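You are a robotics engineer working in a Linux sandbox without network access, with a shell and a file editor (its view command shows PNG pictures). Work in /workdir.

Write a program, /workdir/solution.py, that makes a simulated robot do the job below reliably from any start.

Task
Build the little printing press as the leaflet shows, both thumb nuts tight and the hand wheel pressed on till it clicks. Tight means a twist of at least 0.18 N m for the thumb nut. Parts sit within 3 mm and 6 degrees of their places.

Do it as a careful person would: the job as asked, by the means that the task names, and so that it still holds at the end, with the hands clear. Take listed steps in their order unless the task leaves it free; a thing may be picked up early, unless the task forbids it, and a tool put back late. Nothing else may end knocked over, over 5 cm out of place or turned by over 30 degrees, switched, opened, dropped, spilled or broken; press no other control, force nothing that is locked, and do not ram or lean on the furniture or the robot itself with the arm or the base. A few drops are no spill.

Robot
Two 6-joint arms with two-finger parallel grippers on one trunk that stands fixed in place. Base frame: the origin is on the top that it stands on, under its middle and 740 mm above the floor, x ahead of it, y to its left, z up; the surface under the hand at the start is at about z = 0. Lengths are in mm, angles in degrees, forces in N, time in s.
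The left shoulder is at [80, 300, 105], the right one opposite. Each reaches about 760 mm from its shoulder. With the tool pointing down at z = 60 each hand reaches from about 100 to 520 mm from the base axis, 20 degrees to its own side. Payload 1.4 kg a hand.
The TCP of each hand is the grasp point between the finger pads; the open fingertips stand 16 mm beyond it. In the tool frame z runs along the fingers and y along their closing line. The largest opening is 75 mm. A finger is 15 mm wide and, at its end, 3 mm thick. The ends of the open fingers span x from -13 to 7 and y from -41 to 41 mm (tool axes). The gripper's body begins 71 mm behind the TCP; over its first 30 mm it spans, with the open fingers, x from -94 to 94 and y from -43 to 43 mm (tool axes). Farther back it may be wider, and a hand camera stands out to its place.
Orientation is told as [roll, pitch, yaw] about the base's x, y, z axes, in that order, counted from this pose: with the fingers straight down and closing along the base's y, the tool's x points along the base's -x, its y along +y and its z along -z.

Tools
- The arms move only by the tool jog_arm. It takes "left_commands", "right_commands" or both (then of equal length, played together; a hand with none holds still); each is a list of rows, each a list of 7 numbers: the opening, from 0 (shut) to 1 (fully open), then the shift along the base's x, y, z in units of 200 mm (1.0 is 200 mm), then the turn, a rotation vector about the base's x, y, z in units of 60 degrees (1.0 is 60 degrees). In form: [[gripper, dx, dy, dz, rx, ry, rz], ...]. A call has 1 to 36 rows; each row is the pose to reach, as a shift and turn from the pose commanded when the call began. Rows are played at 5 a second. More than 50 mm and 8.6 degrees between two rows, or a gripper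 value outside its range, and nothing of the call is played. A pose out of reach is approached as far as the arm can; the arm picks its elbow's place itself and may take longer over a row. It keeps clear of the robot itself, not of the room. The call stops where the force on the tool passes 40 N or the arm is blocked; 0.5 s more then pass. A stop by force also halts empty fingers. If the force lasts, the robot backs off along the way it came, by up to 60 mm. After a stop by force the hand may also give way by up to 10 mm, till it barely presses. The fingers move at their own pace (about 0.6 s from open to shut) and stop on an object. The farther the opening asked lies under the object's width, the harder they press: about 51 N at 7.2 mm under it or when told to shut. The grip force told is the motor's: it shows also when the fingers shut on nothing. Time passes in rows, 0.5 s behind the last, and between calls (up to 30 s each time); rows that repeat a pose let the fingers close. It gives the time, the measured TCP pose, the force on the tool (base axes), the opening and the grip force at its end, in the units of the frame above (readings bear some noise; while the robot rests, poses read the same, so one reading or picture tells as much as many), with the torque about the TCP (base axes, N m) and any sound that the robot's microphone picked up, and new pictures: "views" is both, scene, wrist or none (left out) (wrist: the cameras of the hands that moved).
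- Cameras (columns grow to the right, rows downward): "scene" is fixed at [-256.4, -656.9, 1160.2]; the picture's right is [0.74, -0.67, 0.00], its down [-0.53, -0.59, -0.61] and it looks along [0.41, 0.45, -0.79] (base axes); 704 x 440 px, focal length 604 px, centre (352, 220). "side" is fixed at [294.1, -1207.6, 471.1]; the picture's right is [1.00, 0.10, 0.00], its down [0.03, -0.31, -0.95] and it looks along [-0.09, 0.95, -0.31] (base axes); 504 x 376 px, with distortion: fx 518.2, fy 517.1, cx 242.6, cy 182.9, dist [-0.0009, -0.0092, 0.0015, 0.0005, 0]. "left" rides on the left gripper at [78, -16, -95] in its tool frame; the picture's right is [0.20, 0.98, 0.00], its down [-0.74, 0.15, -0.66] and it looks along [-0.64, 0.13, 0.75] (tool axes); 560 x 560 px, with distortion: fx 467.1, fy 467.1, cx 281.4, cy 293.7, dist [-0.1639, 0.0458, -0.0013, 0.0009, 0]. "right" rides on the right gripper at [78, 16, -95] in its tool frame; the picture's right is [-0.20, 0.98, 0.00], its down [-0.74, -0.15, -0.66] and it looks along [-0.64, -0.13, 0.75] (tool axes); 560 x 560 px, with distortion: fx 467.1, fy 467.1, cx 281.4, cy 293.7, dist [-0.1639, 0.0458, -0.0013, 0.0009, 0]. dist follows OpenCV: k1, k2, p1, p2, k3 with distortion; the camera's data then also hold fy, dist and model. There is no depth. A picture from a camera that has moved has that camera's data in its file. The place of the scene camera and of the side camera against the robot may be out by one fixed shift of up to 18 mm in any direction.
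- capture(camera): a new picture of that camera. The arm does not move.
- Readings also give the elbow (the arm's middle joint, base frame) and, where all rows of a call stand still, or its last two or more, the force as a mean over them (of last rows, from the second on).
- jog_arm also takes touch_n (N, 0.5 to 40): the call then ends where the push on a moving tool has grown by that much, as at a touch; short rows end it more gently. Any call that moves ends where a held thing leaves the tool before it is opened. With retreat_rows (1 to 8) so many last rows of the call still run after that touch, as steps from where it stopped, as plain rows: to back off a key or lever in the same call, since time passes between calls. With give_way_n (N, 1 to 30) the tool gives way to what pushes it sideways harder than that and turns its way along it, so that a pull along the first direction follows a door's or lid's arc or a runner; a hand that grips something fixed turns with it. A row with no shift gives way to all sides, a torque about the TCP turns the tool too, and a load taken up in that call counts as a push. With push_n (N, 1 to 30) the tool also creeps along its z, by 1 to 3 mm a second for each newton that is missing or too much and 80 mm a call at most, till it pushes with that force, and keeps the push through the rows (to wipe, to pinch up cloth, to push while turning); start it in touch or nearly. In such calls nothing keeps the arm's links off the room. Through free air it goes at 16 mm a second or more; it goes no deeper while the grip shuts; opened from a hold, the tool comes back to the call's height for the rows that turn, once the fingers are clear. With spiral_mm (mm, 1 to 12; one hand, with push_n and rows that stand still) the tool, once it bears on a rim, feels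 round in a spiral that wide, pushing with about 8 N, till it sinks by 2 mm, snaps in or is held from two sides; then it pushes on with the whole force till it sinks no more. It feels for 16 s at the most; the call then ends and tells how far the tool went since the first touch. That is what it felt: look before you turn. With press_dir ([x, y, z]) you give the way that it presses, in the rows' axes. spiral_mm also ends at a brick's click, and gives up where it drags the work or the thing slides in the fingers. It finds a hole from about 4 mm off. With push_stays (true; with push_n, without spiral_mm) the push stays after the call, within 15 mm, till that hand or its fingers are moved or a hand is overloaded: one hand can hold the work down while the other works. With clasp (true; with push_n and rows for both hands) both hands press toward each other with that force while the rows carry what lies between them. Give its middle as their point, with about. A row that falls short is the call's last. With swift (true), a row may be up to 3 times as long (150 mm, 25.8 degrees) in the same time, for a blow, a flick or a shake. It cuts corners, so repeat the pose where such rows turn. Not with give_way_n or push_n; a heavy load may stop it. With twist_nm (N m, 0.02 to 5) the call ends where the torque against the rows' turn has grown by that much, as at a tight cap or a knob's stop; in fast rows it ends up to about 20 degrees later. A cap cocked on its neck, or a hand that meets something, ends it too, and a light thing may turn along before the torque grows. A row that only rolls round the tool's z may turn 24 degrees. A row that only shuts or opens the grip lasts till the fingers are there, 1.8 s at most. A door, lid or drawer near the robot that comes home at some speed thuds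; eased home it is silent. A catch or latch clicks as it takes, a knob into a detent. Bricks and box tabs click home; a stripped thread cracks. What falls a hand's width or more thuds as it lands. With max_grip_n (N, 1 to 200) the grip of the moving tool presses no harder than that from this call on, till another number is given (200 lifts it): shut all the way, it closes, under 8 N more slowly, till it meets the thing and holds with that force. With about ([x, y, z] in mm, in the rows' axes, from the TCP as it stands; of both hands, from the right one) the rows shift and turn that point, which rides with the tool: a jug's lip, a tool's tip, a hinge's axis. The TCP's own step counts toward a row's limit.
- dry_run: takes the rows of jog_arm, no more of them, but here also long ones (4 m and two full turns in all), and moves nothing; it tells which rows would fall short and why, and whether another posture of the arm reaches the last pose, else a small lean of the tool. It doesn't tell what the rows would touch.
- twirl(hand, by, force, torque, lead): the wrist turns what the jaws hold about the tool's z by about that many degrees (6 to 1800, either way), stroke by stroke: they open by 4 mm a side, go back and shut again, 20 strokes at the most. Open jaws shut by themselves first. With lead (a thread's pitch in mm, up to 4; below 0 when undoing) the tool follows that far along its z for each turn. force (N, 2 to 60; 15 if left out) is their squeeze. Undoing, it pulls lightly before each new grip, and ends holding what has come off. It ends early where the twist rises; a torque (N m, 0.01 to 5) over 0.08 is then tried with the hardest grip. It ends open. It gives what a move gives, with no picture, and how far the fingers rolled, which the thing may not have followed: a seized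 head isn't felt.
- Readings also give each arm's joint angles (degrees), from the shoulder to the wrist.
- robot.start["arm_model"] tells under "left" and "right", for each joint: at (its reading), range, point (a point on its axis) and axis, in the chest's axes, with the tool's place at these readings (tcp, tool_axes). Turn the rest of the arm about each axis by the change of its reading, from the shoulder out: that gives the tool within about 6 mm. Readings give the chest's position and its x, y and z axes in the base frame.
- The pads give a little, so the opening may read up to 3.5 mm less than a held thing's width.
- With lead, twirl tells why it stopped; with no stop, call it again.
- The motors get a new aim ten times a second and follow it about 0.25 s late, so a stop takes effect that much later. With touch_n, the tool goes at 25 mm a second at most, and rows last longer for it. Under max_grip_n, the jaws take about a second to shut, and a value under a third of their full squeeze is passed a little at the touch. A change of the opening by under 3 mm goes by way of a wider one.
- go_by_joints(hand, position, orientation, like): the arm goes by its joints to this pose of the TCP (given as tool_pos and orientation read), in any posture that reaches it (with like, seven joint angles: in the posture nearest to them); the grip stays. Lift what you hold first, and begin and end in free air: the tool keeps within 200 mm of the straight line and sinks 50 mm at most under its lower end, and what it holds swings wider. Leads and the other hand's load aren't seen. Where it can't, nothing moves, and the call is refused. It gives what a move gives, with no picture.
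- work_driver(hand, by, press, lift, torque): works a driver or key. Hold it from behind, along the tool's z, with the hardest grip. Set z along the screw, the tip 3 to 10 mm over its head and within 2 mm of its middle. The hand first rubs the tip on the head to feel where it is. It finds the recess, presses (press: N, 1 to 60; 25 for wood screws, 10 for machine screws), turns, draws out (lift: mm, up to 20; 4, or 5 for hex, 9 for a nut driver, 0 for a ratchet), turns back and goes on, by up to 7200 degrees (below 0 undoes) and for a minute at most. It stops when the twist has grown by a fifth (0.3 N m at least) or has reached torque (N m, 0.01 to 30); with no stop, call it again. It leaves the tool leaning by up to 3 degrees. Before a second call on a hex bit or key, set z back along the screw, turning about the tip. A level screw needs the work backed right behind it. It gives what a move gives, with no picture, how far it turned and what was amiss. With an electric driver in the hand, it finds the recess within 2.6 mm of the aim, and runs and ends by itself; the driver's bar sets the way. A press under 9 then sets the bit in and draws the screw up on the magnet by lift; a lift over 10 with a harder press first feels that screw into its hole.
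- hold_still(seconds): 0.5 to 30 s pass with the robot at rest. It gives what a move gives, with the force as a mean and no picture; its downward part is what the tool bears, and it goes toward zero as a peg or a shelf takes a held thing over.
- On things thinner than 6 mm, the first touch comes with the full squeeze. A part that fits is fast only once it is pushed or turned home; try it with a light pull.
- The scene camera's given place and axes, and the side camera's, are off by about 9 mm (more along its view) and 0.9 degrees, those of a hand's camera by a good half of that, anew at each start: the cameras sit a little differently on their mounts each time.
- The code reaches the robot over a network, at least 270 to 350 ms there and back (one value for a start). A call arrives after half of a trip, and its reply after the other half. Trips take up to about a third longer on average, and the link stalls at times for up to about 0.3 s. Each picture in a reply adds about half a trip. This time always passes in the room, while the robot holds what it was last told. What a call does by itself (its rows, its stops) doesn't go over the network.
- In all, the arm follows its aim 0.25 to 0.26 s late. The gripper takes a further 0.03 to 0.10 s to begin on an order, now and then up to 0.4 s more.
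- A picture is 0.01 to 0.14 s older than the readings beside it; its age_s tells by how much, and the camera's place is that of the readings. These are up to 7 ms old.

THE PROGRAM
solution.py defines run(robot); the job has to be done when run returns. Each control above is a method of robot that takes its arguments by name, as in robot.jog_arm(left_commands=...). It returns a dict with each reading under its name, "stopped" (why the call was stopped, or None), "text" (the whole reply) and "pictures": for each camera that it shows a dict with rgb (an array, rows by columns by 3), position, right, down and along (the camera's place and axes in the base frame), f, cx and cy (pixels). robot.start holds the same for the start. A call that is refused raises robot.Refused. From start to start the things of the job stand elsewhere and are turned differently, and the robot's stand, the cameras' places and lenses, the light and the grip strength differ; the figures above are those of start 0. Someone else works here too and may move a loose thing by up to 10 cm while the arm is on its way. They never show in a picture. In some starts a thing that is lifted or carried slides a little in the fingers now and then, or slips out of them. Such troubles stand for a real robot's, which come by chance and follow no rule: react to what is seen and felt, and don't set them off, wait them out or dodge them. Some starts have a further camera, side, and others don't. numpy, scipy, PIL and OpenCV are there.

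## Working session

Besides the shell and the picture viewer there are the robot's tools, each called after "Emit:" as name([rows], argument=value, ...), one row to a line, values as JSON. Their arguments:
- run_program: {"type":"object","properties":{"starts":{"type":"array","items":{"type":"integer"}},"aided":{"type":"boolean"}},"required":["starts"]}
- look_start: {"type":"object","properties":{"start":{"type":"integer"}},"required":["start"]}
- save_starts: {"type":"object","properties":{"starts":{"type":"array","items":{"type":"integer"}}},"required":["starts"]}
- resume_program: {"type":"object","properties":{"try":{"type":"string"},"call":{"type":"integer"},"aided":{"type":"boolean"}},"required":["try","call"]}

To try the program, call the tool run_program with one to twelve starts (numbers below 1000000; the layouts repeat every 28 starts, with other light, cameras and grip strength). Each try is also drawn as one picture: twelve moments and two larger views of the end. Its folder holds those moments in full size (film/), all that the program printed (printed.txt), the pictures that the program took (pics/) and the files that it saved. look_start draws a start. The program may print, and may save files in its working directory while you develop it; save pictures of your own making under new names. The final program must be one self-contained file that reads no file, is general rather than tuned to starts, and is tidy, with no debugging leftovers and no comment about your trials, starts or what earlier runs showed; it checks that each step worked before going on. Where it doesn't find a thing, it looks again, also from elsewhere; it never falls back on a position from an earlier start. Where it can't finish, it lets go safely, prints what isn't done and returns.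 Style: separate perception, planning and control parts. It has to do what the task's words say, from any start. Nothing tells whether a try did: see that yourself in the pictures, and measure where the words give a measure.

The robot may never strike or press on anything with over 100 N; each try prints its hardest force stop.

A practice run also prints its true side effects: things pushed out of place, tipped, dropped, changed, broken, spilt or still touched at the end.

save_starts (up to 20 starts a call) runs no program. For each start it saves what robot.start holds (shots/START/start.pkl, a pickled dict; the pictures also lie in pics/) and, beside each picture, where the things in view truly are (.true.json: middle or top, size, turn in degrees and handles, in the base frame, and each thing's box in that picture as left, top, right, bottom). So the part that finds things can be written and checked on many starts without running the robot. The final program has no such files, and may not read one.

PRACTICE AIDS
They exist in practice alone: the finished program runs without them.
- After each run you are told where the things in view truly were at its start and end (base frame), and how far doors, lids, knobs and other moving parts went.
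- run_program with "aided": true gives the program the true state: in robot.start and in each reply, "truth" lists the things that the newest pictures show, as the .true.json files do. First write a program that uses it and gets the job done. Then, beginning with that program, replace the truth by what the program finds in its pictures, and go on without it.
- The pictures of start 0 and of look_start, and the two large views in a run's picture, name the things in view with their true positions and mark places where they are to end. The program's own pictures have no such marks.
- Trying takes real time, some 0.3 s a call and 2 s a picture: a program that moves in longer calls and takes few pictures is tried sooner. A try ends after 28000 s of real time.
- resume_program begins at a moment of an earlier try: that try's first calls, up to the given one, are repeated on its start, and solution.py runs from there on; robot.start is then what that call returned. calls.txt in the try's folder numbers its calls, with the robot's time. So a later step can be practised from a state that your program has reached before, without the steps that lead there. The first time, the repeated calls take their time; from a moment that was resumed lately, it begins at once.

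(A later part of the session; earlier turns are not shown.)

```bash
cd /workdir; export OMP_NUM_THREADS=1; timeout 500 python3 tmp/mock1.py 3 2>&1 | tail -5 | cut -c1-200; sleep 45; tail -30 tmp/t1.txt | cut -c1-200; cat solution.py
```

```text
[653 158/229s] PRINT The press is built.
 0 rL324  ste:l26/10/3 <l7,l0> bla:r22/0/7 whi:r22/1/5 whi:r29/1/4 <l7,l0> (l150/7) (l40/15) <l7,l0> 13s
 1 rL226  ste:l26/10/3 <l0,l0> bla:r16/0/3 whi:r22/1/5 whi:r29/1/4 <l0,l0> (l150/0) (l130/7) <l0,l0> 13s
 2 rL306  bra:ll7/15/4 ste:l26/10/3 <l7,l0> bla:rl14/0/7 whi:l15/1/3 whi:l7/10/4 <l7,l0> (l150/0) (l30/7) han:l0/0/3* <l7,l0> 13s
 3 rL311  bra:Ll14/18/5 bra:lr22/27/4 ste:l26/10/3 fel:l14/3/3* <l7,l0> bla:r16/0/3 whi:l7/10/4 whi:r29/1/4 <l7,l0> bri:rl14/0/8 (l80/7) (l150/0) han:rl30/1/3 <l7,l0> 17s
 4 rL362  ste:l26/10/3 <l0,l0> bla:l15/0/7 whi:l22/1/5 whi:l22/1/5 <l0,l0> bri:rl22/0/4 thu:rl15/0/5 (l100/7) (l40/15) han:rl7/0/7 <l0,l7> 12s
 5 rL364  ste:l26/10/3 <l0,l7> bla:l16/1/3 whi:l22/1/5 whi:l22/1/5 <l0,l7> (l60/15) (l40/7) han:rl0/0/8 <l0,l7> 18s
 6 rL206  ste:l21/12/3 fel:l14/3/3* <l0,l0> bla:rl14/0/7 whi:r22/1/5 whi:r37/1/4 <l0,l0> (l150/0) (l120/7) han:rl37/0/3* <l0,l0> 18s
 7 rL325  ste:l26/10/3 bed:l29/0/8* <l0,l0> bla:l7/0/3 whi:r29/1/4 whi:l22/1/5 <l0,l0> (l150/7) (l30/7) han:r67/0/3* <l0,l0> 8s
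 8 rL348  ste:l26/10/3 <l7,l0> bla:l15/0/7 whi:l15/1/6 whi:l22/1/5 <l7,l0> bri:rl14/0/8 (l150/7) (l30/15) <l7,l0> 8s
 9 rL275  ste:l26/10/3 <l0,l0> bla:r41/4/3 whi:l14/1/6 whi:rl15/1/6 <l0,l0> (l150/7) (l150/0) <l0,l0> 10s
10 rL338  bra:rl0/12/4 ste:l26/10/3 <l7,l0> bla:r16/0/3 whi:r22/1/5 whi:r22/1/5 <l7,l0> bri:rl14/0/8 (l150/0) (r50/22) <l7,l0> 14s
11 rL254  ste:l21/12/3 fel:l14/3/3* <l0,l0> bla:l15/0/7 whi:l37/1/4 whi:rl15/1/6 <l0,l0> (l150/7) (l150/0) han:rl7/0/7 <l0,l0> 9s
12 rL204  ste:l26/18/3 <l0,l0> bla:r37/1/3 whi:l15/1/6 whi:ll15/1/6 <l0,l0> (l110/7) (l150/0) <l0,l0> 14s
13 rL181  ste:l21/13/3 fel:l14/3/3* <l0,l0> bla:l0/4/3 whi:l15/1/6 whi:l15/1/6 <l0,l0> (l140/7) (l130/7) han:rl0/0/8 <l0,l0> 11s
14 rL348  ste:l26/10/3 <l7,l0> bla:l15/0/7 whi:l15/1/6 whi:l22/1/5 <l7,l0> (l70/7) (l30/15) <l7,l0> 11s
15 rL361  bra:ll7/24/4 ste:l26/10/3 <l0,l0> bla:l16/1/3 whi:l15/1/3 whi:l15/1/6 <l0,l0> (l80/7) thu:rl22/0/4 (l50/15) han:rl7/0/7 <l0,l7> 12s
16 rL150  ste:l26/10/3 fel:l14/3/3* <l0,l0> bla:r16/0/3 whi:l15/1/3 whi:r37/1/4 <l0,l0> bri:rl14/0/8 (l150/0) (l60/22) han:rl7/0/7 <l0,l0> 21s
17 rL282  ste:l26/10/3 bed:l22/0/8* <l0,l0> bla:l15/0/7 whi:l15/1/6 whi:ll15/1/6 <l0,l0> (l150/7) (l150/7) <l0,l0> 49s
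18 rL370  ste:l26/10/3 <l7,l7> bla:r22/0/7 whi:r37/1/4 whi:l29/1/4 <l7,l7> (l40/15) (r70/22) <l7,r14> 39s
19 rL387  ste:l26/18/3 <l7,l7> bla:l15/0/7 whi:l15/1/6 whi:l22/1/5 <l7,l7> (l90/7) (l30/15) han:rl22/1/3* <l7,r14> 19s
20 rL267  ste:l26/18/3 <l0,l0> bla:l7/0/3 whi:r22/1/5 whi:l15/1/6 <l0,l0> (l150/7) (l150/0) <l0,l0> 13s
21 rL232  ste:l21/12/3 fel:l14/3/3* <l0,l0> bla:l16/0/3 whi:l7/10/4 whi:r45/1/3 <l0,l0> (l150/0) (l120/7) <l0,l0> 16s
22 rL356  ste:l26/10/3 <l0,l0> bla:l15/0/7 whi:rl15/1/6 whi:l15/1/6 <l0,l0> (l60/7) (l140/7) <l0,l0> 15s
23 rL421  bra:ll22/15/4 ste:l26/18/3 <l7,r14> bla:l22/0/7 whi:l22/1/5 whi:l29/1/4 <l7,r14> (l80/15) (l40/22) han:rl16/0/5 <l7,r14> 13s
24 rL395  ste:l26/10/3 <l7,l7> bla:rl14/0/7 whi:l15/1/6 whi:l22/1/5 <l7,l7> (l40/15) (l30/15) han:rl7/0/8 <l7,l7> 17s
25 rL414  ste:l26/10/3 bed:l29/0/8* <r7,l0> bla:r22/0/7 whi:l14/1/6 whi:r29/1/4 <r7,l0> (l80/15) (r30/22) <r7,l0> 11s
26 rL192  ste:l26/10/3 fel:l14/3/3* <l0,l0> bla:l7/0/3 whi:l0/10/5 whi:rl0/19/4 <l0,l0> bri:rl14/0/8 (l150/0) (l110/15) <l0,l0> 14s
27 rL326  ste:l26/10/3 <l0,l0> bla:rl14/0/7 whi:r37/4/4 whi:l37/1/4 <l0,l0> (l140/7) (l60/7) han:rl0/0/8 <l0,l0> 13s
import sys; sys.path.insert(0,'/workdir/tmp')
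from full import *
lib.ATTEMPTS=4
def run(robot):
    full(robot)
```

Emit:
run_program(starts=[181,182,183,186,188,189,173,169,172,174,176,177], aided=true)

```text
start 181: the program ran to its end; ended at 2016 s after 722 calls; force stops 0; side effects: none; picture: runs/032_start181/film.png
truly, at the start (base frame, mm): press frame middle [189.0, 179.0, 73.0], turned 76.0 degrees; brass lower bearing middle [187.0, 368.0, 18.0], turned -26.0 degrees; white upper bearing middle [482.0, 223.0, 26.0], turned -168.0 degrees; brass lower bearing middle [374.0, 120.0, 18.0], turned -127.0 degrees; white upper bearing middle [197.0, -41.0, 26.0], turned 75.0 degrees; steel roller middle [262.0, 374.0, 22.0], turned -179.0 degrees; black rubber roller middle [268.0, -36.0, 22.0], turned -179.0 degrees; press bed middle [283.0, 566.0, 24.0], turned -50.0 degrees; red felt pad middle [409.0, 431.0, 16.0], turned -89.0 degrees; teal top bridge middle [448.0, -158.0, 18.0], turned -89.0 degrees; thumb nut middle [320.0, -97.0, 14.0], turned 12.0 degrees; thumb nut middle [326.0, 216.0, 14.0], turned -144.0 degrees; red hand wheel middle [324.0, -207.0, 33.0], turned 1.0 degrees; grey work board middle [453.0, 177.0, 7.0], turned -89.0 degrees; leaflet middle [611.0, 179.0, 139.0], turned -89.0 degrees; yellow t-shirt middle [351.0, -589.0, 33.0]
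truly, at the end (base frame, mm): press frame middle [189.0, 180.0, 73.0], turned 76.0 degrees; brass lower bearing middle [177.0, 135.0, 41.0], turned 75.0 degrees; white upper bearing middle [200.0, 225.0, 103.0], turned -104.0 degrees; brass lower bearing middle [201.0, 225.0, 41.0], turned -104.0 degrees; white upper bearing middle [178.0, 135.0, 103.0], turned 76.0 degrees; steel roller middle [189.0, 180.0, 47.0], turned -14.0 degrees; black rubber roller middle [191.0, 189.0, 89.0], turned -14.0 degrees; press bed middle [190.0, 180.0, 74.0], turned 75.0 degrees; red felt pad middle [189.0, 180.0, 71.0], turned -104.0 degrees; teal top bridge middle [189.0, 180.0, 128.0], turned -105.0 degrees; thumb nut middle [221.0, 219.0, 140.0], turned 44.0 degrees; thumb nut middle [157.0, 140.0, 140.0], turned -161.0 degrees; red hand wheel middle [207.0, 252.0, 89.0], turned 166.0 degrees; yellow t-shirt middle [351.0, -589.0, 33.0]; grey work board middle [453.0, 177.0, 7.0], turned -89.0 degrees; leaflet middle [612.0, 179.0, 139.0], turned -89.0 degrees

start 182: the program ran to its end; ended at 2270 s after 861 calls; force stops 0; side effects: none; picture: runs/032_start182/film.png
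truly, at the start (base frame, mm): press frame middle [400.0, 186.0, 73.0], turned -62.0 degrees; brass lower bearing middle [375.0, 582.0, 18.0], turned -79.0 degrees; white upper bearing middle [195.0, 58.0, 26.0], turned -146.0 degrees; brass lower bearing middle [518.0, 394.0, 18.0], turned 176.0 degrees; white upper bearing middle [303.0, -12.0, 26.0], turned 70.0 degrees; steel roller middle [267.0, 342.0, 22.0], turned 178.0 degrees; black rubber roller middle [253.0, -67.0, 22.0], turned 178.0 degrees; press bed middle [381.0, 509.0, 25.0], turned -92.0 degrees; red felt pad middle [417.0, 392.0, 16.0], turned -92.0 degrees; teal top bridge middle [427.0, -198.0, 18.0], turned -92.0 degrees; thumb nut middle [375.0, 14.0, 14.0], turned 56.0 degrees; thumb nut middle [200.0, -70.0, 14.0], turned -90.0 degrees; red hand wheel middle [301.0, -241.0, 33.0], turned -2.0 degrees; grey work board middle [448.0, 136.0, 7.0], turned -92.0 degrees; leaflet middle [607.0, 131.0, 139.0], turned -92.0 degrees; yellow t-shirt middle [351.0, -589.0, 33.0]
truly, at the end (base frame, mm): press frame middle [400.0, 187.0, 73.0], turned -62.0 degrees; brass lower bearing middle [379.0, 227.0, 42.0], turned -62.0 degrees; white upper bearing middle [379.0, 227.0, 103.0], turned -62.0 degrees; brass lower bearing middle [422.0, 146.0, 42.0], turned 118.0 degrees; white upper bearing middle [422.0, 146.0, 103.0], turned 118.0 degrees; steel roller middle [401.0, 186.0, 47.0], turned 28.0 degrees; black rubber roller middle [404.0, 178.0, 89.0], turned -153.0 degrees; press bed middle [400.0, 187.0, 74.0], turned 118.0 degrees; red felt pad middle [401.0, 188.0, 71.0], turned -62.0 degrees; teal top bridge middle [400.0, 187.0, 128.0], turned -62.0 degrees; thumb nut middle [403.0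, 136.0, 140.0], turned 55.0 degrees; thumb nut middle [397.0, 237.0, 140.0], turned 2.0 degrees; red hand wheel middle [434.0, 121.0, 89.0], turned 28.0 degrees; yellow t-shirt middle [351.0, -589.0, 33.0]; grey work board middle [448.0, 136.0, 7.0], turned -92.0 degrees; leaflet middle [607.0, 131.0, 139.0], turned -92.0 degrees

start 183: the program ran to its end; ended at 2615 s after 984 calls; force stops 1, the hardest at 40 N; side effects: none; picture: runs/032_start183/film.png
truly, at the start (base frame, mm): press frame middle [404.0, 189.0, 73.0], turned 77.0 degrees; brass lower bearing middle [205.0, 389.0, 18.0], turned -97.0 degrees; white upper bearing middle [447.0, 34.0, 26.0], turned 146.0 degrees; brass lower bearing middle [222.0, 288.0, 18.0], turned -71.0 degrees; white upper bearing middle [273.0, 305.0, 26.0], turned -22.0 degrees; steel roller middle [272.0, 398.0, 22.0], turned 180.0 degrees; black rubber roller middle [272.0, -12.0, 22.0], turned 180.0 degrees; press bed middle [458.0, 610.0, 23.0], turned 13.0 degrees; red felt pad middle [420.0, 453.0, 16.0], turned -90.0 degrees; teal top bridge middle [450.0, -137.0, 18.0], turned -90.0 degrees; thumb nut middle [360.0, -99.0, 14.0], turned 12.0 degrees; thumb nut middle [516.0, -171.0, 14.0], turned -103.0 degrees; red hand wheel middle [326.0, -184.0, 33.0], turned 0.0 degrees; yellow t-shirt middle [351.0, -539.0, 33.0]; grey work board middle [460.0, 198.0, 7.0], turned -90.0 degrees
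truly, at the end (base frame, mm): press frame middle [404.0, 188.0, 73.0], turned 76.0 degrees; brass lower bearing middle [393.0, 143.0, 42.0], turned -104.0 degrees; white upper bearing middle [393.0, 144.0, 103.0], turned -104.0 degrees; brass lower bearing middle [415.0, 233.0, 42.0], turned 77.0 degrees; white upper bearing middle [415.0, 233.0, 103.0], turned -104.0 degrees; steel roller middle [405.0, 188.0, 47.0], turned -14.0 degrees; black rubber roller middle [407.0, 199.0, 89.0], turned -14.0 degrees; press bed middle [404.0, 188.0, 74.0], turned -104.0 degrees; red felt pad middle [405.0, 189.0, 71.0], turned -104.0 degrees; teal top bridge middle [405.0, 188.0, 128.0], turned 77.0 degrees; thumb nut middle [373.0, 149.0, 140.0], turned 40.0 degrees; thumb nut middle [436.0, 228.0, 140.0], turned -42.0 degrees; red hand wheel middle [423.0, 262.0, 89.0], turned -14.0 degrees; yellow t-shirt middle [351.0, -539.0, 33.0]; grey work board middle [460.0, 198.0, 7.0], turned -90.0 degrees; leaflet middle [619.0, 198.0, 139.0], turned -90.0 degrees

start 186: the program ran to its end; ended at 2643 s after 1013 calls; force stops 0; side effects: none; picture: runs/032_start186/film.png
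truly, at the start (base frame, mm): press frame middle [351.0, 56.0, 73.0], turned -92.0 degrees; brass lower bearing middle [219.0, 51.0, 18.0], turned 82.0 degrees; white upper bearing middle [459.0, 22.0, 26.0], turned -156.0 degrees; brass lower bearing middle [469.0, 70.0, 18.0], turned 156.0 degrees; white upper bearing middle [210.0, -192.0, 26.0], turned -49.0 degrees; steel roller middle [281.0, 259.0, 22.0], turned 178.0 degrees; black rubber roller middle [264.0, -150.0, 22.0], turned 178.0 degrees; press bed middle [313.0, 420.0, 24.0], turned 129.0 degrees; red felt pad middle [431.0, 308.0, 16.0], turned -92.0 degrees; teal top bridge middle [437.0, -282.0, 18.0], turned -92.0 degrees; thumb nut middle [238.0, 158.0, 14.0], turned 33.0 degrees; thumb nut middle [447.0, -64.0, 14.0], turned -48.0 degrees; red hand wheel middle [311.0, -324.0, 33.0], turned -2.0 degrees; grey work board middle [461.0, 52.0, 7.0], turned -92.0 degrees; leaflet middle [619.0, 46.0, 139.0], turned -92.0 degrees; yellow t-shirt middle [351.0, -689.0, 33.0]
truly, at the end (base frame, mm): press frame middle [351.0, 55.0, 73.0], turned -93.0 degrees; brass lower bearing middle [349.0, 9.0, 42.0], turned 87.0 degrees; white upper bearing middle [349.0, 8.0, 103.0], turned 87.0 degrees; brass lower bearing middle [353.0, 101.0, 42.0], turned 87.0 degrees; white upper bearing middle [354.0, 101.0, 103.0], turned 87.0 degrees; steel roller middle [351.0, 56.0, 47.0], turned -2.0 degrees; black rubber roller middle [351.0, 45.0, 89.0], turned 177.0 degrees; press bed middle [351.0, 55.0, 74.0], turned 88.0 degrees; red felt pad middle [351.0, 55.0, 71.0], turned -93.0 degrees; teal top bridge middle [351.0, 55.0, 128.0], turned -93.0 degrees; thumb nut middle [374.0, 100.0, 140.0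], turned 71.0 degrees; thumb nut middle [328.0, 10.0, 140.0], turned -20.0 degrees; red hand wheel middle [348.0, -19.0, 89.0], turned -3.0 degrees; yellow t-shirt middle [351.0, -689.0, 33.0]

start 188: the program ran to its end; ended at 2420 s after 910 calls; force stops 0; side effects: none; picture: runs/032_start188/film.png
truly, at the start (base frame, mm): press frame middle [201.0, 69.0, 73.0], turned 9.0 degrees; brass lower bearing middle [321.0, 285.0, 18.0], turned -115.0 degrees; white upper bearing middle [291.0, -69.0, 26.0], turned 21.0 degrees; brass lower bearing middle [182.0, 250.0, 18.0], turned 126.0 degrees; white upper bearing middle [432.0, 55.0, 26.0], turned 72.0 degrees; steel roller middle [240.0, 286.0, 22.0], turned 179.0 degrees; black rubber roller middle [234.0, -124.0, 22.0], turned 179.0 degrees; press bed middle [323.0, 493.0, 23.0], turned 36.0 degrees; red felt pad middle [390.0, 338.0, 16.0], turned -91.0 degrees; teal top bridge middle [410.0, -252.0, 18.0], turned -91.0 degrees; thumb nut middle [264.0, 183.0, 14.0], turned 133.0 degrees; thumb nut middle [304.0, -157.0, 14.0], turned 33.0 degrees; red hand wheel middle [285.0, -297.0, 33.0], turned -1.0 degrees; grey work board middle [425.0, 83.0, 7.0], turned -91.0 degrees; leaflet middle [584.0, 80.0, 139.0], turned -91.0 degrees; yellow t-shirt middle [351.0, -589.0, 33.0]
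truly, at the end (base frame, mm): press frame middle [202.0, 70.0, 73.0], turned 9.0 degrees; brass lower bearing middle [157.0, 62.0, 42.0], turned -171.0 degrees; white upper bearing middle [248.0, 78.0, 103.0], turned 9.0 degrees; brass lower bearing middle [248.0, 77.0, 42.0], turned 9.0 degrees; white upper bearing middle [157.0, 63.0, 103.0], turned 10.0 degrees; steel roller middle [203.0, 70.0, 47.0], turned -81.0 degrees; black rubber roller middle [211.0, 72.0, 89.0], turned -81.0 degrees; press bed middle [202.0, 70.0, 74.0], turned 10.0 degrees; red felt pad middle [201.0, 70.0, 71.0], turned -171.0 degrees; teal top bridge middle [202.0, 70.0, 128.0], turned -171.0 degrees; thumb nut middle [251.0, 57.0, 140.0], turned 107.0 degrees; thumb nut middle [153.0, 83.0, 140.0], turned 38.0 degrees; red hand wheel middle [275.0, 82.0, 89.0], turned 100.0 degrees; yellow t-shirt middle [351.0, -589.0, 33.0]; grey work board middle [426.0, 83.0, 7.0], turned -91.0 degrees

start 189: the program ran to its end; ended at 2532 s after 885 calls; force stops 0; side effects: none; picture: runs/032_start189/film.png
truly, at the start (base frame, mm): press frame middle [224.0, 163.0, 73.0], turned -41.0 degrees; brass lower bearing middle [475.0, 81.0, 18.0], turned -175.0 degrees; white upper bearing middle [436.0, 240.0, 26.0], turned -78.0 degrees; brass lower bearing middle [453.0, 304.0, 18.0], turned 149.0 degrees; white upper bearing middle [520.0, -83.0, 26.0], turned 129.0 degrees; steel roller middle [241.0, 369.0, 22.0], turned -176.0 degrees; black rubber roller middle [270.0, -40.0, 22.0], turned -176.0 degrees; press bed middle [358.0, 582.0, 25.0], turned 98.0 degrees; red felt pad middle [385.0, 434.0, 16.0], turned -86.0 degrees; teal top bridge middle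 [457.0, -152.0, 18.0], turned -86.0 degrees; thumb nut middle [219.0, -33.0, 14.0], turned -118.0 degrees; thumb nut middle [291.0, -148.0, 14.0], turned -141.0 degrees; red hand wheel middle [336.0, -207.0, 33.0], turned 4.0 degrees; grey work board middle [443.0, 183.0, 7.0], turned -86.0 degrees; yellow t-shirt middle [351.0, -489.0, 33.0]; leaflet middle [601.0, 194.0, 139.0], turned -86.0 degrees
truly, at the end (base frame, mm): press frame middle [224.0, 164.0, 73.0], turned -42.0 degrees; brass lower bearing middle [190.0, 194.0, 41.0], turned -42.0 degrees; white upper bearing middle [258.0, 133.0, 103.0], turned -42.0 degrees; white upper bearing middle [189.0, 194.0, 103.0], turned 138.0 degrees; steel roller middle [224.0, 163.0, 47.0], turned 49.0 degrees; black rubber roller middle [231.0, 156.0, 89.0], turned -132.0 degrees; press bed middle [225.0, 163.0, 74.0], turned -41.0 degrees; red felt pad middle [224.0, 164.0, 71.0], turned -41.0 degrees; teal top bridge middle [223.0, 164.0, 128.0], turned -42.0 degrees; thumb nut middle [244.0, 117.0, 140.0], turned -44.0 degrees; thumb nut middle [203.0, 210.0, 140.0], turned -151.0 degrees; red hand wheel middle [280.0, 113.0, 89.0], turned 49.0 degrees; yellow t-shirt middle [351.0, -489.0, 33.0]; grey work board middle [443.0, 183.0, 7.0], turned -86.0 degrees; leaflet middle [601.0, 194.0, 139.0], turned -86.0 degrees

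start 173: the program ran to its end; ended at 2563 s after 945 calls; force stops 0; side effects: none; picture: runs/032_start173/film.png
truly, at the start (base frame, mm): press frame middle [404.0, 198.0, 73.0], turned 97.0 degrees; brass lower bearing middle [271.0, 86.0, 18.0], turned -30.0 degrees; white upper bearing middle [128.0, -7.0, 14.0], turned 100.0 degrees; brass lower bearing middle [144.0, 217.0, 14.0], turned 111.0 degrees; white upper bearing middle [192.0, 140.0, 26.0], turned 6.0 degrees; steel roller middle [240.0, 387.0, 22.0], turned -179.0 degrees; black rubber roller middle [245.0, -23.0, 22.0], turned -179.0 degrees; press bed middle [377.0, 572.0, 23.0], turned -130.0 degrees; red felt pad middle [388.0, 443.0, 16.0], turned -89.0 degrees; teal top bridge middle [424.0, -146.0, 18.0], turned -89.0 degrees; thumb nut middle [200.0, 211.0, 14.0], turned -31.0 degrees; thumb nut middle [394.0, 301.0, 14.0], turned -12.0 degrees; red hand wheel middle [301.0, -194.0, 33.0], turned 1.0 degrees; grey work board middle [431.0, 189.0, 7.0], turned -89.0 degrees; leaflet middle [589.0, 191.0, 139.0], turned -89.0 degrees; yellow t-shirt middle [351.0, -589.0, 33.0]
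truly, at the end (base frame, mm): press frame middle [404.0, 197.0, 73.0], turned 97.0 degrees; brass lower bearing middle [409.0, 152.0, 42.0], turned 97.0 degrees; white upper bearing middle [409.0, 152.0, 103.0], turned -83.0 degrees; brass lower bearing middle [399.0, 243.0, 42.0], turned -84.0 degrees; white upper bearing middle [398.0, 243.0, 103.0], turned 97.0 degrees; steel roller middle [404.0, 198.0, 47.0], turned 7.0 degrees; black rubber roller middle [402.0, 206.0, 89.0], turned 6.0 degrees; press bed middle [404.0, 197.0, 74.0], turned 97.0 degrees; red felt pad middle [404.0, 197.0, 71.0], turned -83.0 degrees; teal top bridge middle [404.0, 198.0, 128.0], turned -83.0 degrees; thumb nut middle [388.0, 149.0, 140.0], turned 9.0 degrees; thumb nut middle [419.0, 246.0, 140.0], turned 38.0 degrees; red hand wheel middle [395.0, 270.0, 89.0], turned -173.0 degrees; yellow t-shirt middle [351.0, -589.0, 33.0]; grey work board middle [431.0, 188.0, 7.0], turned -89.0 degrees; leaflet middle [589.0, 190.0, 139.0], turned -89.0 degrees

start 169: the program ran to its end; ended at 2812 s after 1032 calls; force stops 2, the hardest at 40 N; side effects: rp bridge is still touched; picture: runs/032_start169/film.png
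truly, at the start (base frame, mm): press frame middle [211.0, 137.0, 73.0], turned 179.0 degrees; brass lower bearing middle [334.0, 54.0, 18.0], turned 138.0 degrees; white upper bearing middle [224.0, -132.0, 26.0], turned -158.0 degrees; brass lower bearing middle [483.0, 34.0, 18.0], turned -68.0 degrees; white upper bearing middle [550.0, -228.0, 26.0], turned 146.0 degrees; steel roller middle [266.0, 316.0, 22.0], turned -179.0 degrees; black rubber roller middle [277.0, -94.0, 22.0], turned -179.0 degrees; press bed middle [355.0, 529.0, 23.0], turned -143.0 degrees; red felt pad middle [413.0, 374.0, 16.0], turned -89.0 degrees; teal top bridge middle [458.0, -215.0, 18.0], turned -89.0 degrees; thumb nut middle [401.0, 157.0, 14.0], turned -176.0 degrees; thumb nut middle [500.0, -13.0, 14.0], turned 94.0 degrees; red hand wheel middle [335.0, -264.0, 33.0], turned 1.0 degrees; grey work board middle [459.0, 121.0, 7.0], turned -89.0 degrees; yellow t-shirt middle [351.0, -539.0, 33.0]; leaflet middle [618.0, 125.0, 139.0], turned -89.0 degrees
truly, at the end (base frame, mm): press frame middle [218.0, 142.0, 73.0], turned 175.0 degrees; brass lower bearing middle [172.0, 146.0, 41.0], turned 175.0 degrees; white upper bearing middle [172.0, 146.0, 103.0], turned 175.0 degrees; brass lower bearing middle [264.0, 139.0, 42.0], turned 175.0 degrees; white upper bearing middle [264.0, 138.0, 103.0], turned 175.0 degrees; steel roller middle [219.0, 142.0, 47.0], turned 85.0 degrees; black rubber roller middle [209.0, 142.0, 89.0], turned 85.0 degrees; press bed middle [218.0, 143.0, 74.0], turned 176.0 degrees; red felt pad middle [214.0, 137.0, 71.0], turned 174.0 degrees; teal top bridge middle [217.0, 142.0, 128.0], turned 175.0 degrees; thumb nut middle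 [174.0, 167.0, 140.0], turned 151.0 degrees; thumb nut middle [262.0, 117.0, 140.0], turned 112.0 degrees; red hand wheel middle [145.0, 147.0, 89.0], turned -95.0 degrees; yellow t-shirt middle [351.0, -539.0, 33.0]; grey work board middle [460.0, 121.0, 7.0], turned -89.0 degrees; leaflet middle [619.0, 125.0, 139.0], turned -89.0 degrees

start 172: the program ran to its end; ended at 2713 s after 1080 calls; force stops 0; side effects: none; picture: runs/032_start172/film.png
truly, at the start (base frame, mm): press frame middle [414.0, 222.0, 73.0], turned 64.0 degrees; brass lower bearing middle [391.0, 29.0, 18.0], turned -103.0 degrees; white upper bearing middle [465.0, 38.0, 26.0], turned -109.0 degrees; brass lower bearing middle [156.0, 134.0, 12.0], turned 18.0 degrees; white upper bearing middle [310.0, 67.0, 26.0], turned -117.0 degrees; steel roller middle [288.0, 331.0, 22.0], turned 180.0 degrees; black rubber roller middle [286.0, -79.0, 22.0], turned 180.0 degrees; press bed middle [377.0, 519.0, 25.0], turned -79.0 degrees; red felt pad middle [437.0, 386.0, 16.0], turned -90.0 degrees; teal top bridge middle [464.0, -204.0, 18.0], turned -90.0 degrees; thumb nut middle [413.0, -298.0, 14.0], turned 115.0 degrees; thumb nut middle [249.0, 110.0, 14.0], turned -161.0 degrees; red hand wheel middle [340.0, -250.0, 33.0], turned 0.0 degrees; grey work board middle [476.0, 131.0, 7.0], turned -90.0 degrees; leaflet middle [634.0, 130.0, 139.0], turned -90.0 degrees; yellow t-shirt middle [351.0, -589.0, 33.0]
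truly, at the end (base frame, mm): press frame middle [414.0, 222.0, 73.0], turned 63.0 degrees; brass lower bearing middle [393.0, 181.0, 42.0], turned -117.0 degrees; white upper bearing middle [434.0, 263.0, 103.0], turned -117.0 degrees; brass lower bearing middle [435.0, 263.0, 42.0], turned 63.0 degrees; white upper bearing middle [393.0, 180.0, 103.0], turned -117.0 degrees; steel roller middle [414.0, 222.0, 47.0], turned -27.0 degrees; black rubber roller middle [417.0, 229.0, 89.0], turned -27.0 degrees; press bed middle [413.0, 222.0, 74.0], turned -118.0 degrees; red felt pad middle [414.0, 222.0, 71.0], turned -116.0 degrees; teal top bridge middle [414.0, 222.0, 128.0], turned -117.0 degrees; thumb nut middle [374.0, 190.0, 140.0], turned -123.0 degrees; thumb nut middle [453.0, 253.0, 140.0], turned -100.0 degrees; red hand wheel middle [446.0, 287.0, 89.0], turned 154.0 degrees; yellow t-shirt middle [351.0, -589.0, 33.0]; grey work board middle [475.0, 131.0, 7.0], turned -90.0 degrees

start 174: the program ran to its end; ended at 2149 s after 788 calls; force stops 0; side effects: none; picture: runs/032_start174/film.png
truly, at the start (base frame, mm): press frame middle [165.0, 122.0, 73.0], turned 110.0 degrees; brass lower bearing middle [192.0, 466.0, 18.0], turned 1.0 degrees; white upper bearing middle [276.0, -311.0, 26.0], turned 94.0 degrees; brass lower bearing middle [225.0, 242.0, 18.0], turned 109.0 degrees; white upper bearing middle [399.0, -68.0, 26.0], turned 154.0 degrees; steel roller middle [203.0, 332.0, 22.0], turned -180.0 degrees; black rubber roller middle [205.0, -78.0, 22.0], turned -180.0 degrees; press bed middle [368.0, 565.0, 22.0], turned 155.0 degrees; red felt pad middle [351.0, 388.0, 16.0], turned -90.0 degrees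; teal top bridge middle [384.0, -202.0, 18.0], turned -90.0 degrees; thumb nut middle [263.0, -73.0, 14.0], turned -9.0 degrees; thumb nut middle [396.0, 237.0, 14.0], turned -87.0 degrees; red hand wheel middle [260.0, -249.0, 33.0], turned 0.0 degrees; grey work board middle [392.0, 133.0, 7.0], turned -90.0 degrees; leaflet middle [551.0, 134.0, 139.0], turned -90.0 degrees; yellow t-shirt middle [301.0, -639.0, 33.0]
truly, at the end (base frame, mm): press frame middle [166.0, 122.0, 73.0], turned 110.0 degrees; brass lower bearing middle [150.0, 165.0, 42.0], turned -70.0 degrees; white upper bearing middle [150.0, 165.0, 103.0], turned -70.0 degrees; brass lower bearing middle [181.0, 78.0, 42.0], turned -70.0 degrees; white upper bearing middle [182.0, 79.0, 103.0], turned 110.0 degrees; steel roller middle [166.0, 121.0, 47.0], turned 20.0 degrees; black rubber roller middle [163.0, 131.0, 89.0], turned 19.0 degrees; press bed middle [166.0, 121.0, 74.0], turned 110.0 degrees; red felt pad middle [166.0, 122.0, 71.0], turned -70.0 degrees; teal top bridge middle [166.0, 121.0, 128.0], turned -70.0 degrees; thumb nut middle [170.0, 172.0, 140.0], turned 48.0 degrees; thumb nut middle [162.0, 71.0, 140.0], turned -70.0 degrees; red hand wheel middle [141.0, 191.0, 89.0], turned -160.0 degrees; yellow t-shirt middle [301.0, -639.0, 33.0]; grey work board middle [392.0, 133.0, 7.0], turned -90.0 degrees; leaflet middle [551.0, 134.0, 139.0], turned -90.0 degrees

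start 176: the program ran to its end; ended at 2928 s after 1165 calls; force stops 0; side effects: none; picture: runs/032_start176/film.png
truly, at the start (base frame, mm): press frame middle [386.0, 177.0, 73.0], turned -56.0 degrees; brass lower bearing middle [245.0, 217.0, 18.0], turned -42.0 degrees; white upper bearing middle [217.0, -37.0, 26.0], turned 21.0 degrees; brass lower bearing middle [444.0, 0.0, 18.0], turned -51.0 degrees; white upper bearing middle [165.0, 228.0, 20.0], turned -81.0 degrees; steel roller middle [285.0, 348.0, 22.0], turned -180.0 degrees; black rubber roller middle [285.0, -62.0, 22.0], turned 180.0 degrees; press bed middle [319.0, 541.0, 24.0], turned 62.0 degrees; red felt pad middle [433.0, 403.0, 16.0], turned -90.0 degrees; teal top bridge middle [463.0, -187.0, 18.0], turned -90.0 degrees; thumb nut middle [205.0, 53.0, 14.0], turned -128.0 degrees; thumb nut middle [386.0, 23.0, 14.0], turned 142.0 degrees; red hand wheel middle [339.0, -233.0, 33.0], turned 0.0 degrees; grey work board middle [473.0, 148.0, 7.0], turned -90.0 degrees; leaflet middle [632.0, 148.0, 139.0], turned -90.0 degrees
truly, at the end (base frame, mm): press frame middle [385.0, 178.0, 73.0], turned -56.0 degrees; brass lower bearing middle [411.0, 140.0, 42.0], turned -56.0 degrees; white upper bearing middle [360.0, 216.0, 103.0], turned 124.0 degrees; brass lower bearing middle [359.0, 216.0, 42.0], turned -56.0 degrees; white upper bearing middle [411.0, 139.0, 103.0], turned 124.0 degrees; steel roller middle [385.0, 178.0, 47.0], turned 34.0 degrees; black rubber roller middle [391.0, 169.0, 89.0], turned -147.0 degrees; press bed middle [387.0, 179.0, 74.0], turned -57.0 degrees; red felt pad middle [388.0, 178.0, 71.0], turned -57.0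 degrees; teal top bridge middle [385.0, 177.0, 128.0], turned -56.0 degrees; thumb nut middle [376.0, 228.0, 140.0], turned -86.0 degrees; thumb nut middle [393.0, 128.0, 140.0], turned 116.0 degrees; red hand wheel middle [426.0, 116.0, 89.0], turned 34.0 degrees; yellow t-shirt middle [351.0, -589.0, 33.0]; grey work board middle [473.0, 148.0, 7.0], turned -90.0 degrees

start 177: the program ran to its end; ended at 2392 s after 901 calls; force stops 0; side effects: none; picture: runs/032_start177/film.png
truly, at the start (base frame, mm): press frame middle [321.0, 254.0, 73.0], turned 19.0 degrees; brass lower bearing middle [233.0, 329.0, 18.0], turned 101.0 degrees; white upper bearing middle [163.0, 5.0, 26.0], turned -96.0 degrees; brass lower bearing middle [304.0, 372.0, 18.0], turned -35.0 degrees; white upper bearing middle [176.0, -260.0, 20.0], turned -99.0 degrees; steel roller middle [206.0, 488.0, 22.0], turned 2.0 degrees; black rubber roller middle [218.0, 78.0, 22.0], turned 2.0 degrees; press bed middle [190.0, 636.0, 21.0], turned 120.0 degrees; red felt pad middle [357.0, 547.0, 16.0], turned -88.0 degrees; teal top bridge middle [404.0, -42.0, 18.0], turned -88.0 degrees; thumb nut middle [488.0, -60.0, 14.0], turned -106.0 degrees; thumb nut middle [341.0, 6.0, 14.0], turned 121.0 degrees; red hand wheel middle [280.0, -92.0, 33.0], turned 2.0 degrees; grey work board middle [404.0, 293.0, 7.0], turned -88.0 degrees; leaflet middle [563.0, 297.0, 139.0], turned -88.0 degrees; yellow t-shirt middle [301.0, -489.0, 33.0]
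truly, at the end (base frame, mm): press frame middle [319.0, 243.0, 73.0], turned 25.0 degrees; brass lower bearing middle [361.0, 262.0, 42.0], turned -156.0 degrees; white upper bearing middle [361.0, 262.0, 103.0], turned 24.0 degrees; brass lower bearing middle [278.0, 224.0, 42.0], turned 25.0 degrees; white upper bearing middle [277.0, 224.0, 103.0], turned 25.0 degrees; steel roller middle [319.0, 243.0, 47.0], turned 115.0 degrees; black rubber roller middle [327.0, 246.0, 89.0], turned 115.0 degrees; press bed middle [319.0, 243.0, 74.0], turned 23.0 degrees; red felt pad middle [316.0, 246.0, 71.0], turned -158.0 degrees; teal top bridge middle [318.0, 243.0, 128.0], turned 25.0 degrees; thumb nut middle [369.0, 243.0, 140.0], turned -90.0 degrees; thumb nut middle [268.0, 243.0, 140.0], turned -168.0 degrees; red hand wheel middle [386.0, 273.0, 89.0], turned 115.0 degrees; yellow t-shirt middle [301.0, -489.0, 33.0]; grey work board middle [404.0, 292.0, 7.0], turned -88.0 degrees; leaflet middle [563.0, 297.0, 139.0], turned -88.0 degrees
```

```bash
cd /workdir; for s in 181 182 183 186 188 189 173 169 172 174 176 177; do echo == $s; grep -E '!!|CRASH|PRINT (The|Stop)|NOWAY' runs/032_start$s/dev.txt | cut -c1-170; grep END runs/032_start$s/dev.txt | grep -oE '(bed|felt |hand )\[[^ ]*' | tr '\n' ' '; echo; done
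```

```text
== 181
[720 226/2156s] PRINT The press is built.
bed[0.2,-1.0,0.2]/-1/0 felt [0.0,-0.0,0.2]/0/0 hand [-0.4,-0.0,0.0]/0/90 
== 182
[859 249/2642s] PRINT The press is built.
bed[0.0,0.0,0.2]/0/0 felt [-0.4,1.4,0.2]/0/0 hand [-0.4,-1.0,0.0]/0/90 
== 183
[982 280/2873s] PRINT The press is built.
bed[0.0,0.0,0.2]/0/0 felt [1.2,-0.7,0.2]/0/0 hand [1.8,-0.5,0.0]/0/90 
== 186
[76 62/466s]   !! the brass bearing is no longer where it was
[683 205/1948s]   !! the thumb nut is not down on the bridge
[1011 268/3031s] PRINT The press is built.
bed[0.0,0.0,0.1]/1/0 felt [0.0,0.0,0.1]/0/0 hand [-0.5,0.9,-0.0]/0/90 
== 188
[303 123/964s]   !! the fingers have met something on their way
[328 129/1008s]   !! the fingers did not close on the part
[908 242/2705s] PRINT The press is built.
bed[0.0,0.0,0.2]/1/0 felt [-1.0,0.2,0.2]/0/0 hand [-0.6,0.4,0.0]/1/90 
== 189
[883 670/3210s] PRINT The press is built.
bed[1.4,-0.1,0.2]/1/0 felt [-0.0,0.0,0.2]/1/0 hand [1.1,-0.4,0.0]/1/90 
== 173
[80 119/611s]   !! the left arm stopped: stopped in row 9 (left hand): the held thing left the tool; the commanded pose is now the measured one
[943 313/3084s] PRINT The press is built.
bed[0.0,0.0,0.1]/0/0 felt [0.0,0.0,0.1]/0/0 hand [-1.0,0.0,-0.0]/0/90 
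== 169
[351 121/1014s]   !! the black roller is not in its place
[465 147/1239s]   !! the white bearing is not in its place
[486 153/1291s]   !! the white bearing is stuck
[966 280/2812s]   !! the frame is no longer where it was
[985 333/2928s]   !! the fingers have met something on their way
[994 347/2982s]   !! the left arm stopped: stopped in row 29 (left hand): the force on the tool passed its limit at 40 N (the readings are from after the stop); the comma
[998 397/3080s]   !! the left arm stopped: stopped in row 9 (left hand): the force on the tool passed its limit at 40 N (the readings are from after the stop); the comman
[999 398/3085s]   !! the left arm stopped: left hand out of reach, approached as far as the arm can
[1000 398/3087s]   !! the left arm stopped: left hand out of reach, approached as far as the arm can
[1001 398/3090s]   !! the left arm stopped: left hand out of reach, approached as far as the arm can
[1002 398/3091s]   !! the left arm stopped: left hand out of reach, approached as far as the arm can
[1003 399/3094s]   !! the left arm stopped: left hand out of reach, approached as far as the arm can
[1004 399/3096s]   !! the left arm stopped: left hand out of reach, approached as far as the arm can
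[1005 399/3099s]   !! the left arm stopped: left hand out of reach, approached as far as the arm can
[1006 399/3101s]   !! the left arm stopped: left hand out of reach, approached as far as the arm can
[1007 401/3105s]   !! the left arm stopped: left hand out of reach, approached as far as the arm can
[1008 401/3107s]   !! the left arm stopped: left hand out of reach, approached as far as the arm can
[1009 401/3110s]   !! the left arm stopped: left hand out of reach, approached as far as the arm can
[1010 401/3112s]   !! the left arm stopped: left hand out of reach, approached as far as the arm can
[1011 402/3114s]   !! the left arm stopped: left hand out of reach, approached as far as the arm can
[1012 402/3116s]   !! the left arm stopped: left hand out of reach, approached as far as the arm can
[1013 402/3118s]   !! the left arm stopped: left hand out of reach, approached as far as the arm can
[1014 403/3121s]   !! the left arm stopped: left hand out of reach, approached as far as the arm can
[1015 404/3125s]   !! the left arm stopped: left hand out of reach, approached as far as the arm can
[1016 404/3127s]   !! the left arm stopped: left hand out of reach, approached as far as the arm can
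[1017 404/3129s]   !! the left arm stopped: left hand out of reach, approached as far as the arm can
[1018 404/3131s]   !! the left arm stopped: left hand out of reach, approached as far as the arm can
[1019 405/3133s]   !! the left arm stopped: left hand out of reach, approached as far as the arm can
[1020 405/3135s]   !! the left arm stopped: left hand out of reach, approached as far as the arm can
[1021 405/3137s]   !! the left arm stopped: left hand out of reach, approached as far as the arm can
[1022 405/3140s]   !! the left arm stopped: left hand out of reach, approached as far as the arm can
[1023 408/3147s]   !! the left arm stopped: left hand out of reach, approached as far as the arm can
[1024 408/3149s]   !! the left arm stopped: left hand out of reach, approached as far as the arm can
[1025 409/3151s]   !! the left arm stopped: left hand out of reach, approached as far as the arm can
[1026 409/3153s]   !! the left arm stopped: left hand out of reach, approached as far as the arm can
[1027 409/3156s]   !! the left arm stopped: left hand out of reach, approached as far as the arm can
[1028 409/3158s]   !! the left arm stopped: left hand out of reach, approached as far as the arm can
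[1029 410/3160s]   !! the left arm stopped: left hand out of reach, approached as far as the arm can
[1030 410/3162s]   !! the left arm stopped: left hand out of reach, approached as far as the arm can
[1030 410/3162s]   !! not all parts lie in their places
[1030 410/3162s] PRINT Stopped, as not all parts lie in their places. Not done: felt pad, bed.
[1031 410/3165s]   !! the left arm stopped: left hand out of reach, approached as far as the arm can
bed[0.1,-1.0,0.1]/1/0 felt [3.5,5.3,0.1]/-1/0 hand [-1.4,1.4,-0.0]/0/90 
== 172
[90 72/517s]   !! the left arm stopped: stopped in row 9 (left hand): the held thing left the tool; the commanded pose is now the measured one
[496 175/1347s]   !! the fingers did not close on the part
[1078 275/3005s] PRINT The press is built.
bed[-0.5,0.9,0.2]/-1/0 felt [0.0,0.0,0.2]/1/0 hand [-2.2,1.0,0.0]/1/90 
== 174
[786 226/2384s] PRINT The press is built.
bed[-0.9,0.3,0.2]/0/0 felt [0.0,-0.0,0.2]/0/0 hand [-1.2,-0.1,0.0]/0/90 
== 176
[448 152/1233s]   !! the fingers did not close on the part
[1129 293/3151s]   !! the fingers did not close on the part
[1144 316/3202s]   !! the felt pad is no longer where it was
[1154 332/3237s]   !! the felt pad is no longer where it was
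[1163 360/3285s]   !! not all parts lie in their places
[1163 360/3285s] PRINT Stopped, as not all parts lie in their places. Not done: felt pad, bed.
bed[0.3,2.2,0.2]/-1/0 felt [1.7,2.5,0.2]/-1/0 hand [-0.3,-0.7,0.0]/0/90 
== 177
[899 258/2792s]   !! not all parts lie in their places
[899 258/2792s] PRINT Stopped, as not all parts lie in their places. Not done: felt pad.
bed[-0.0,0.0,0.2]/-2/0 felt [-1.5,4.0,0.2]/-3/0 hand [-1.2,-1.1,0.0]/0/90 
```

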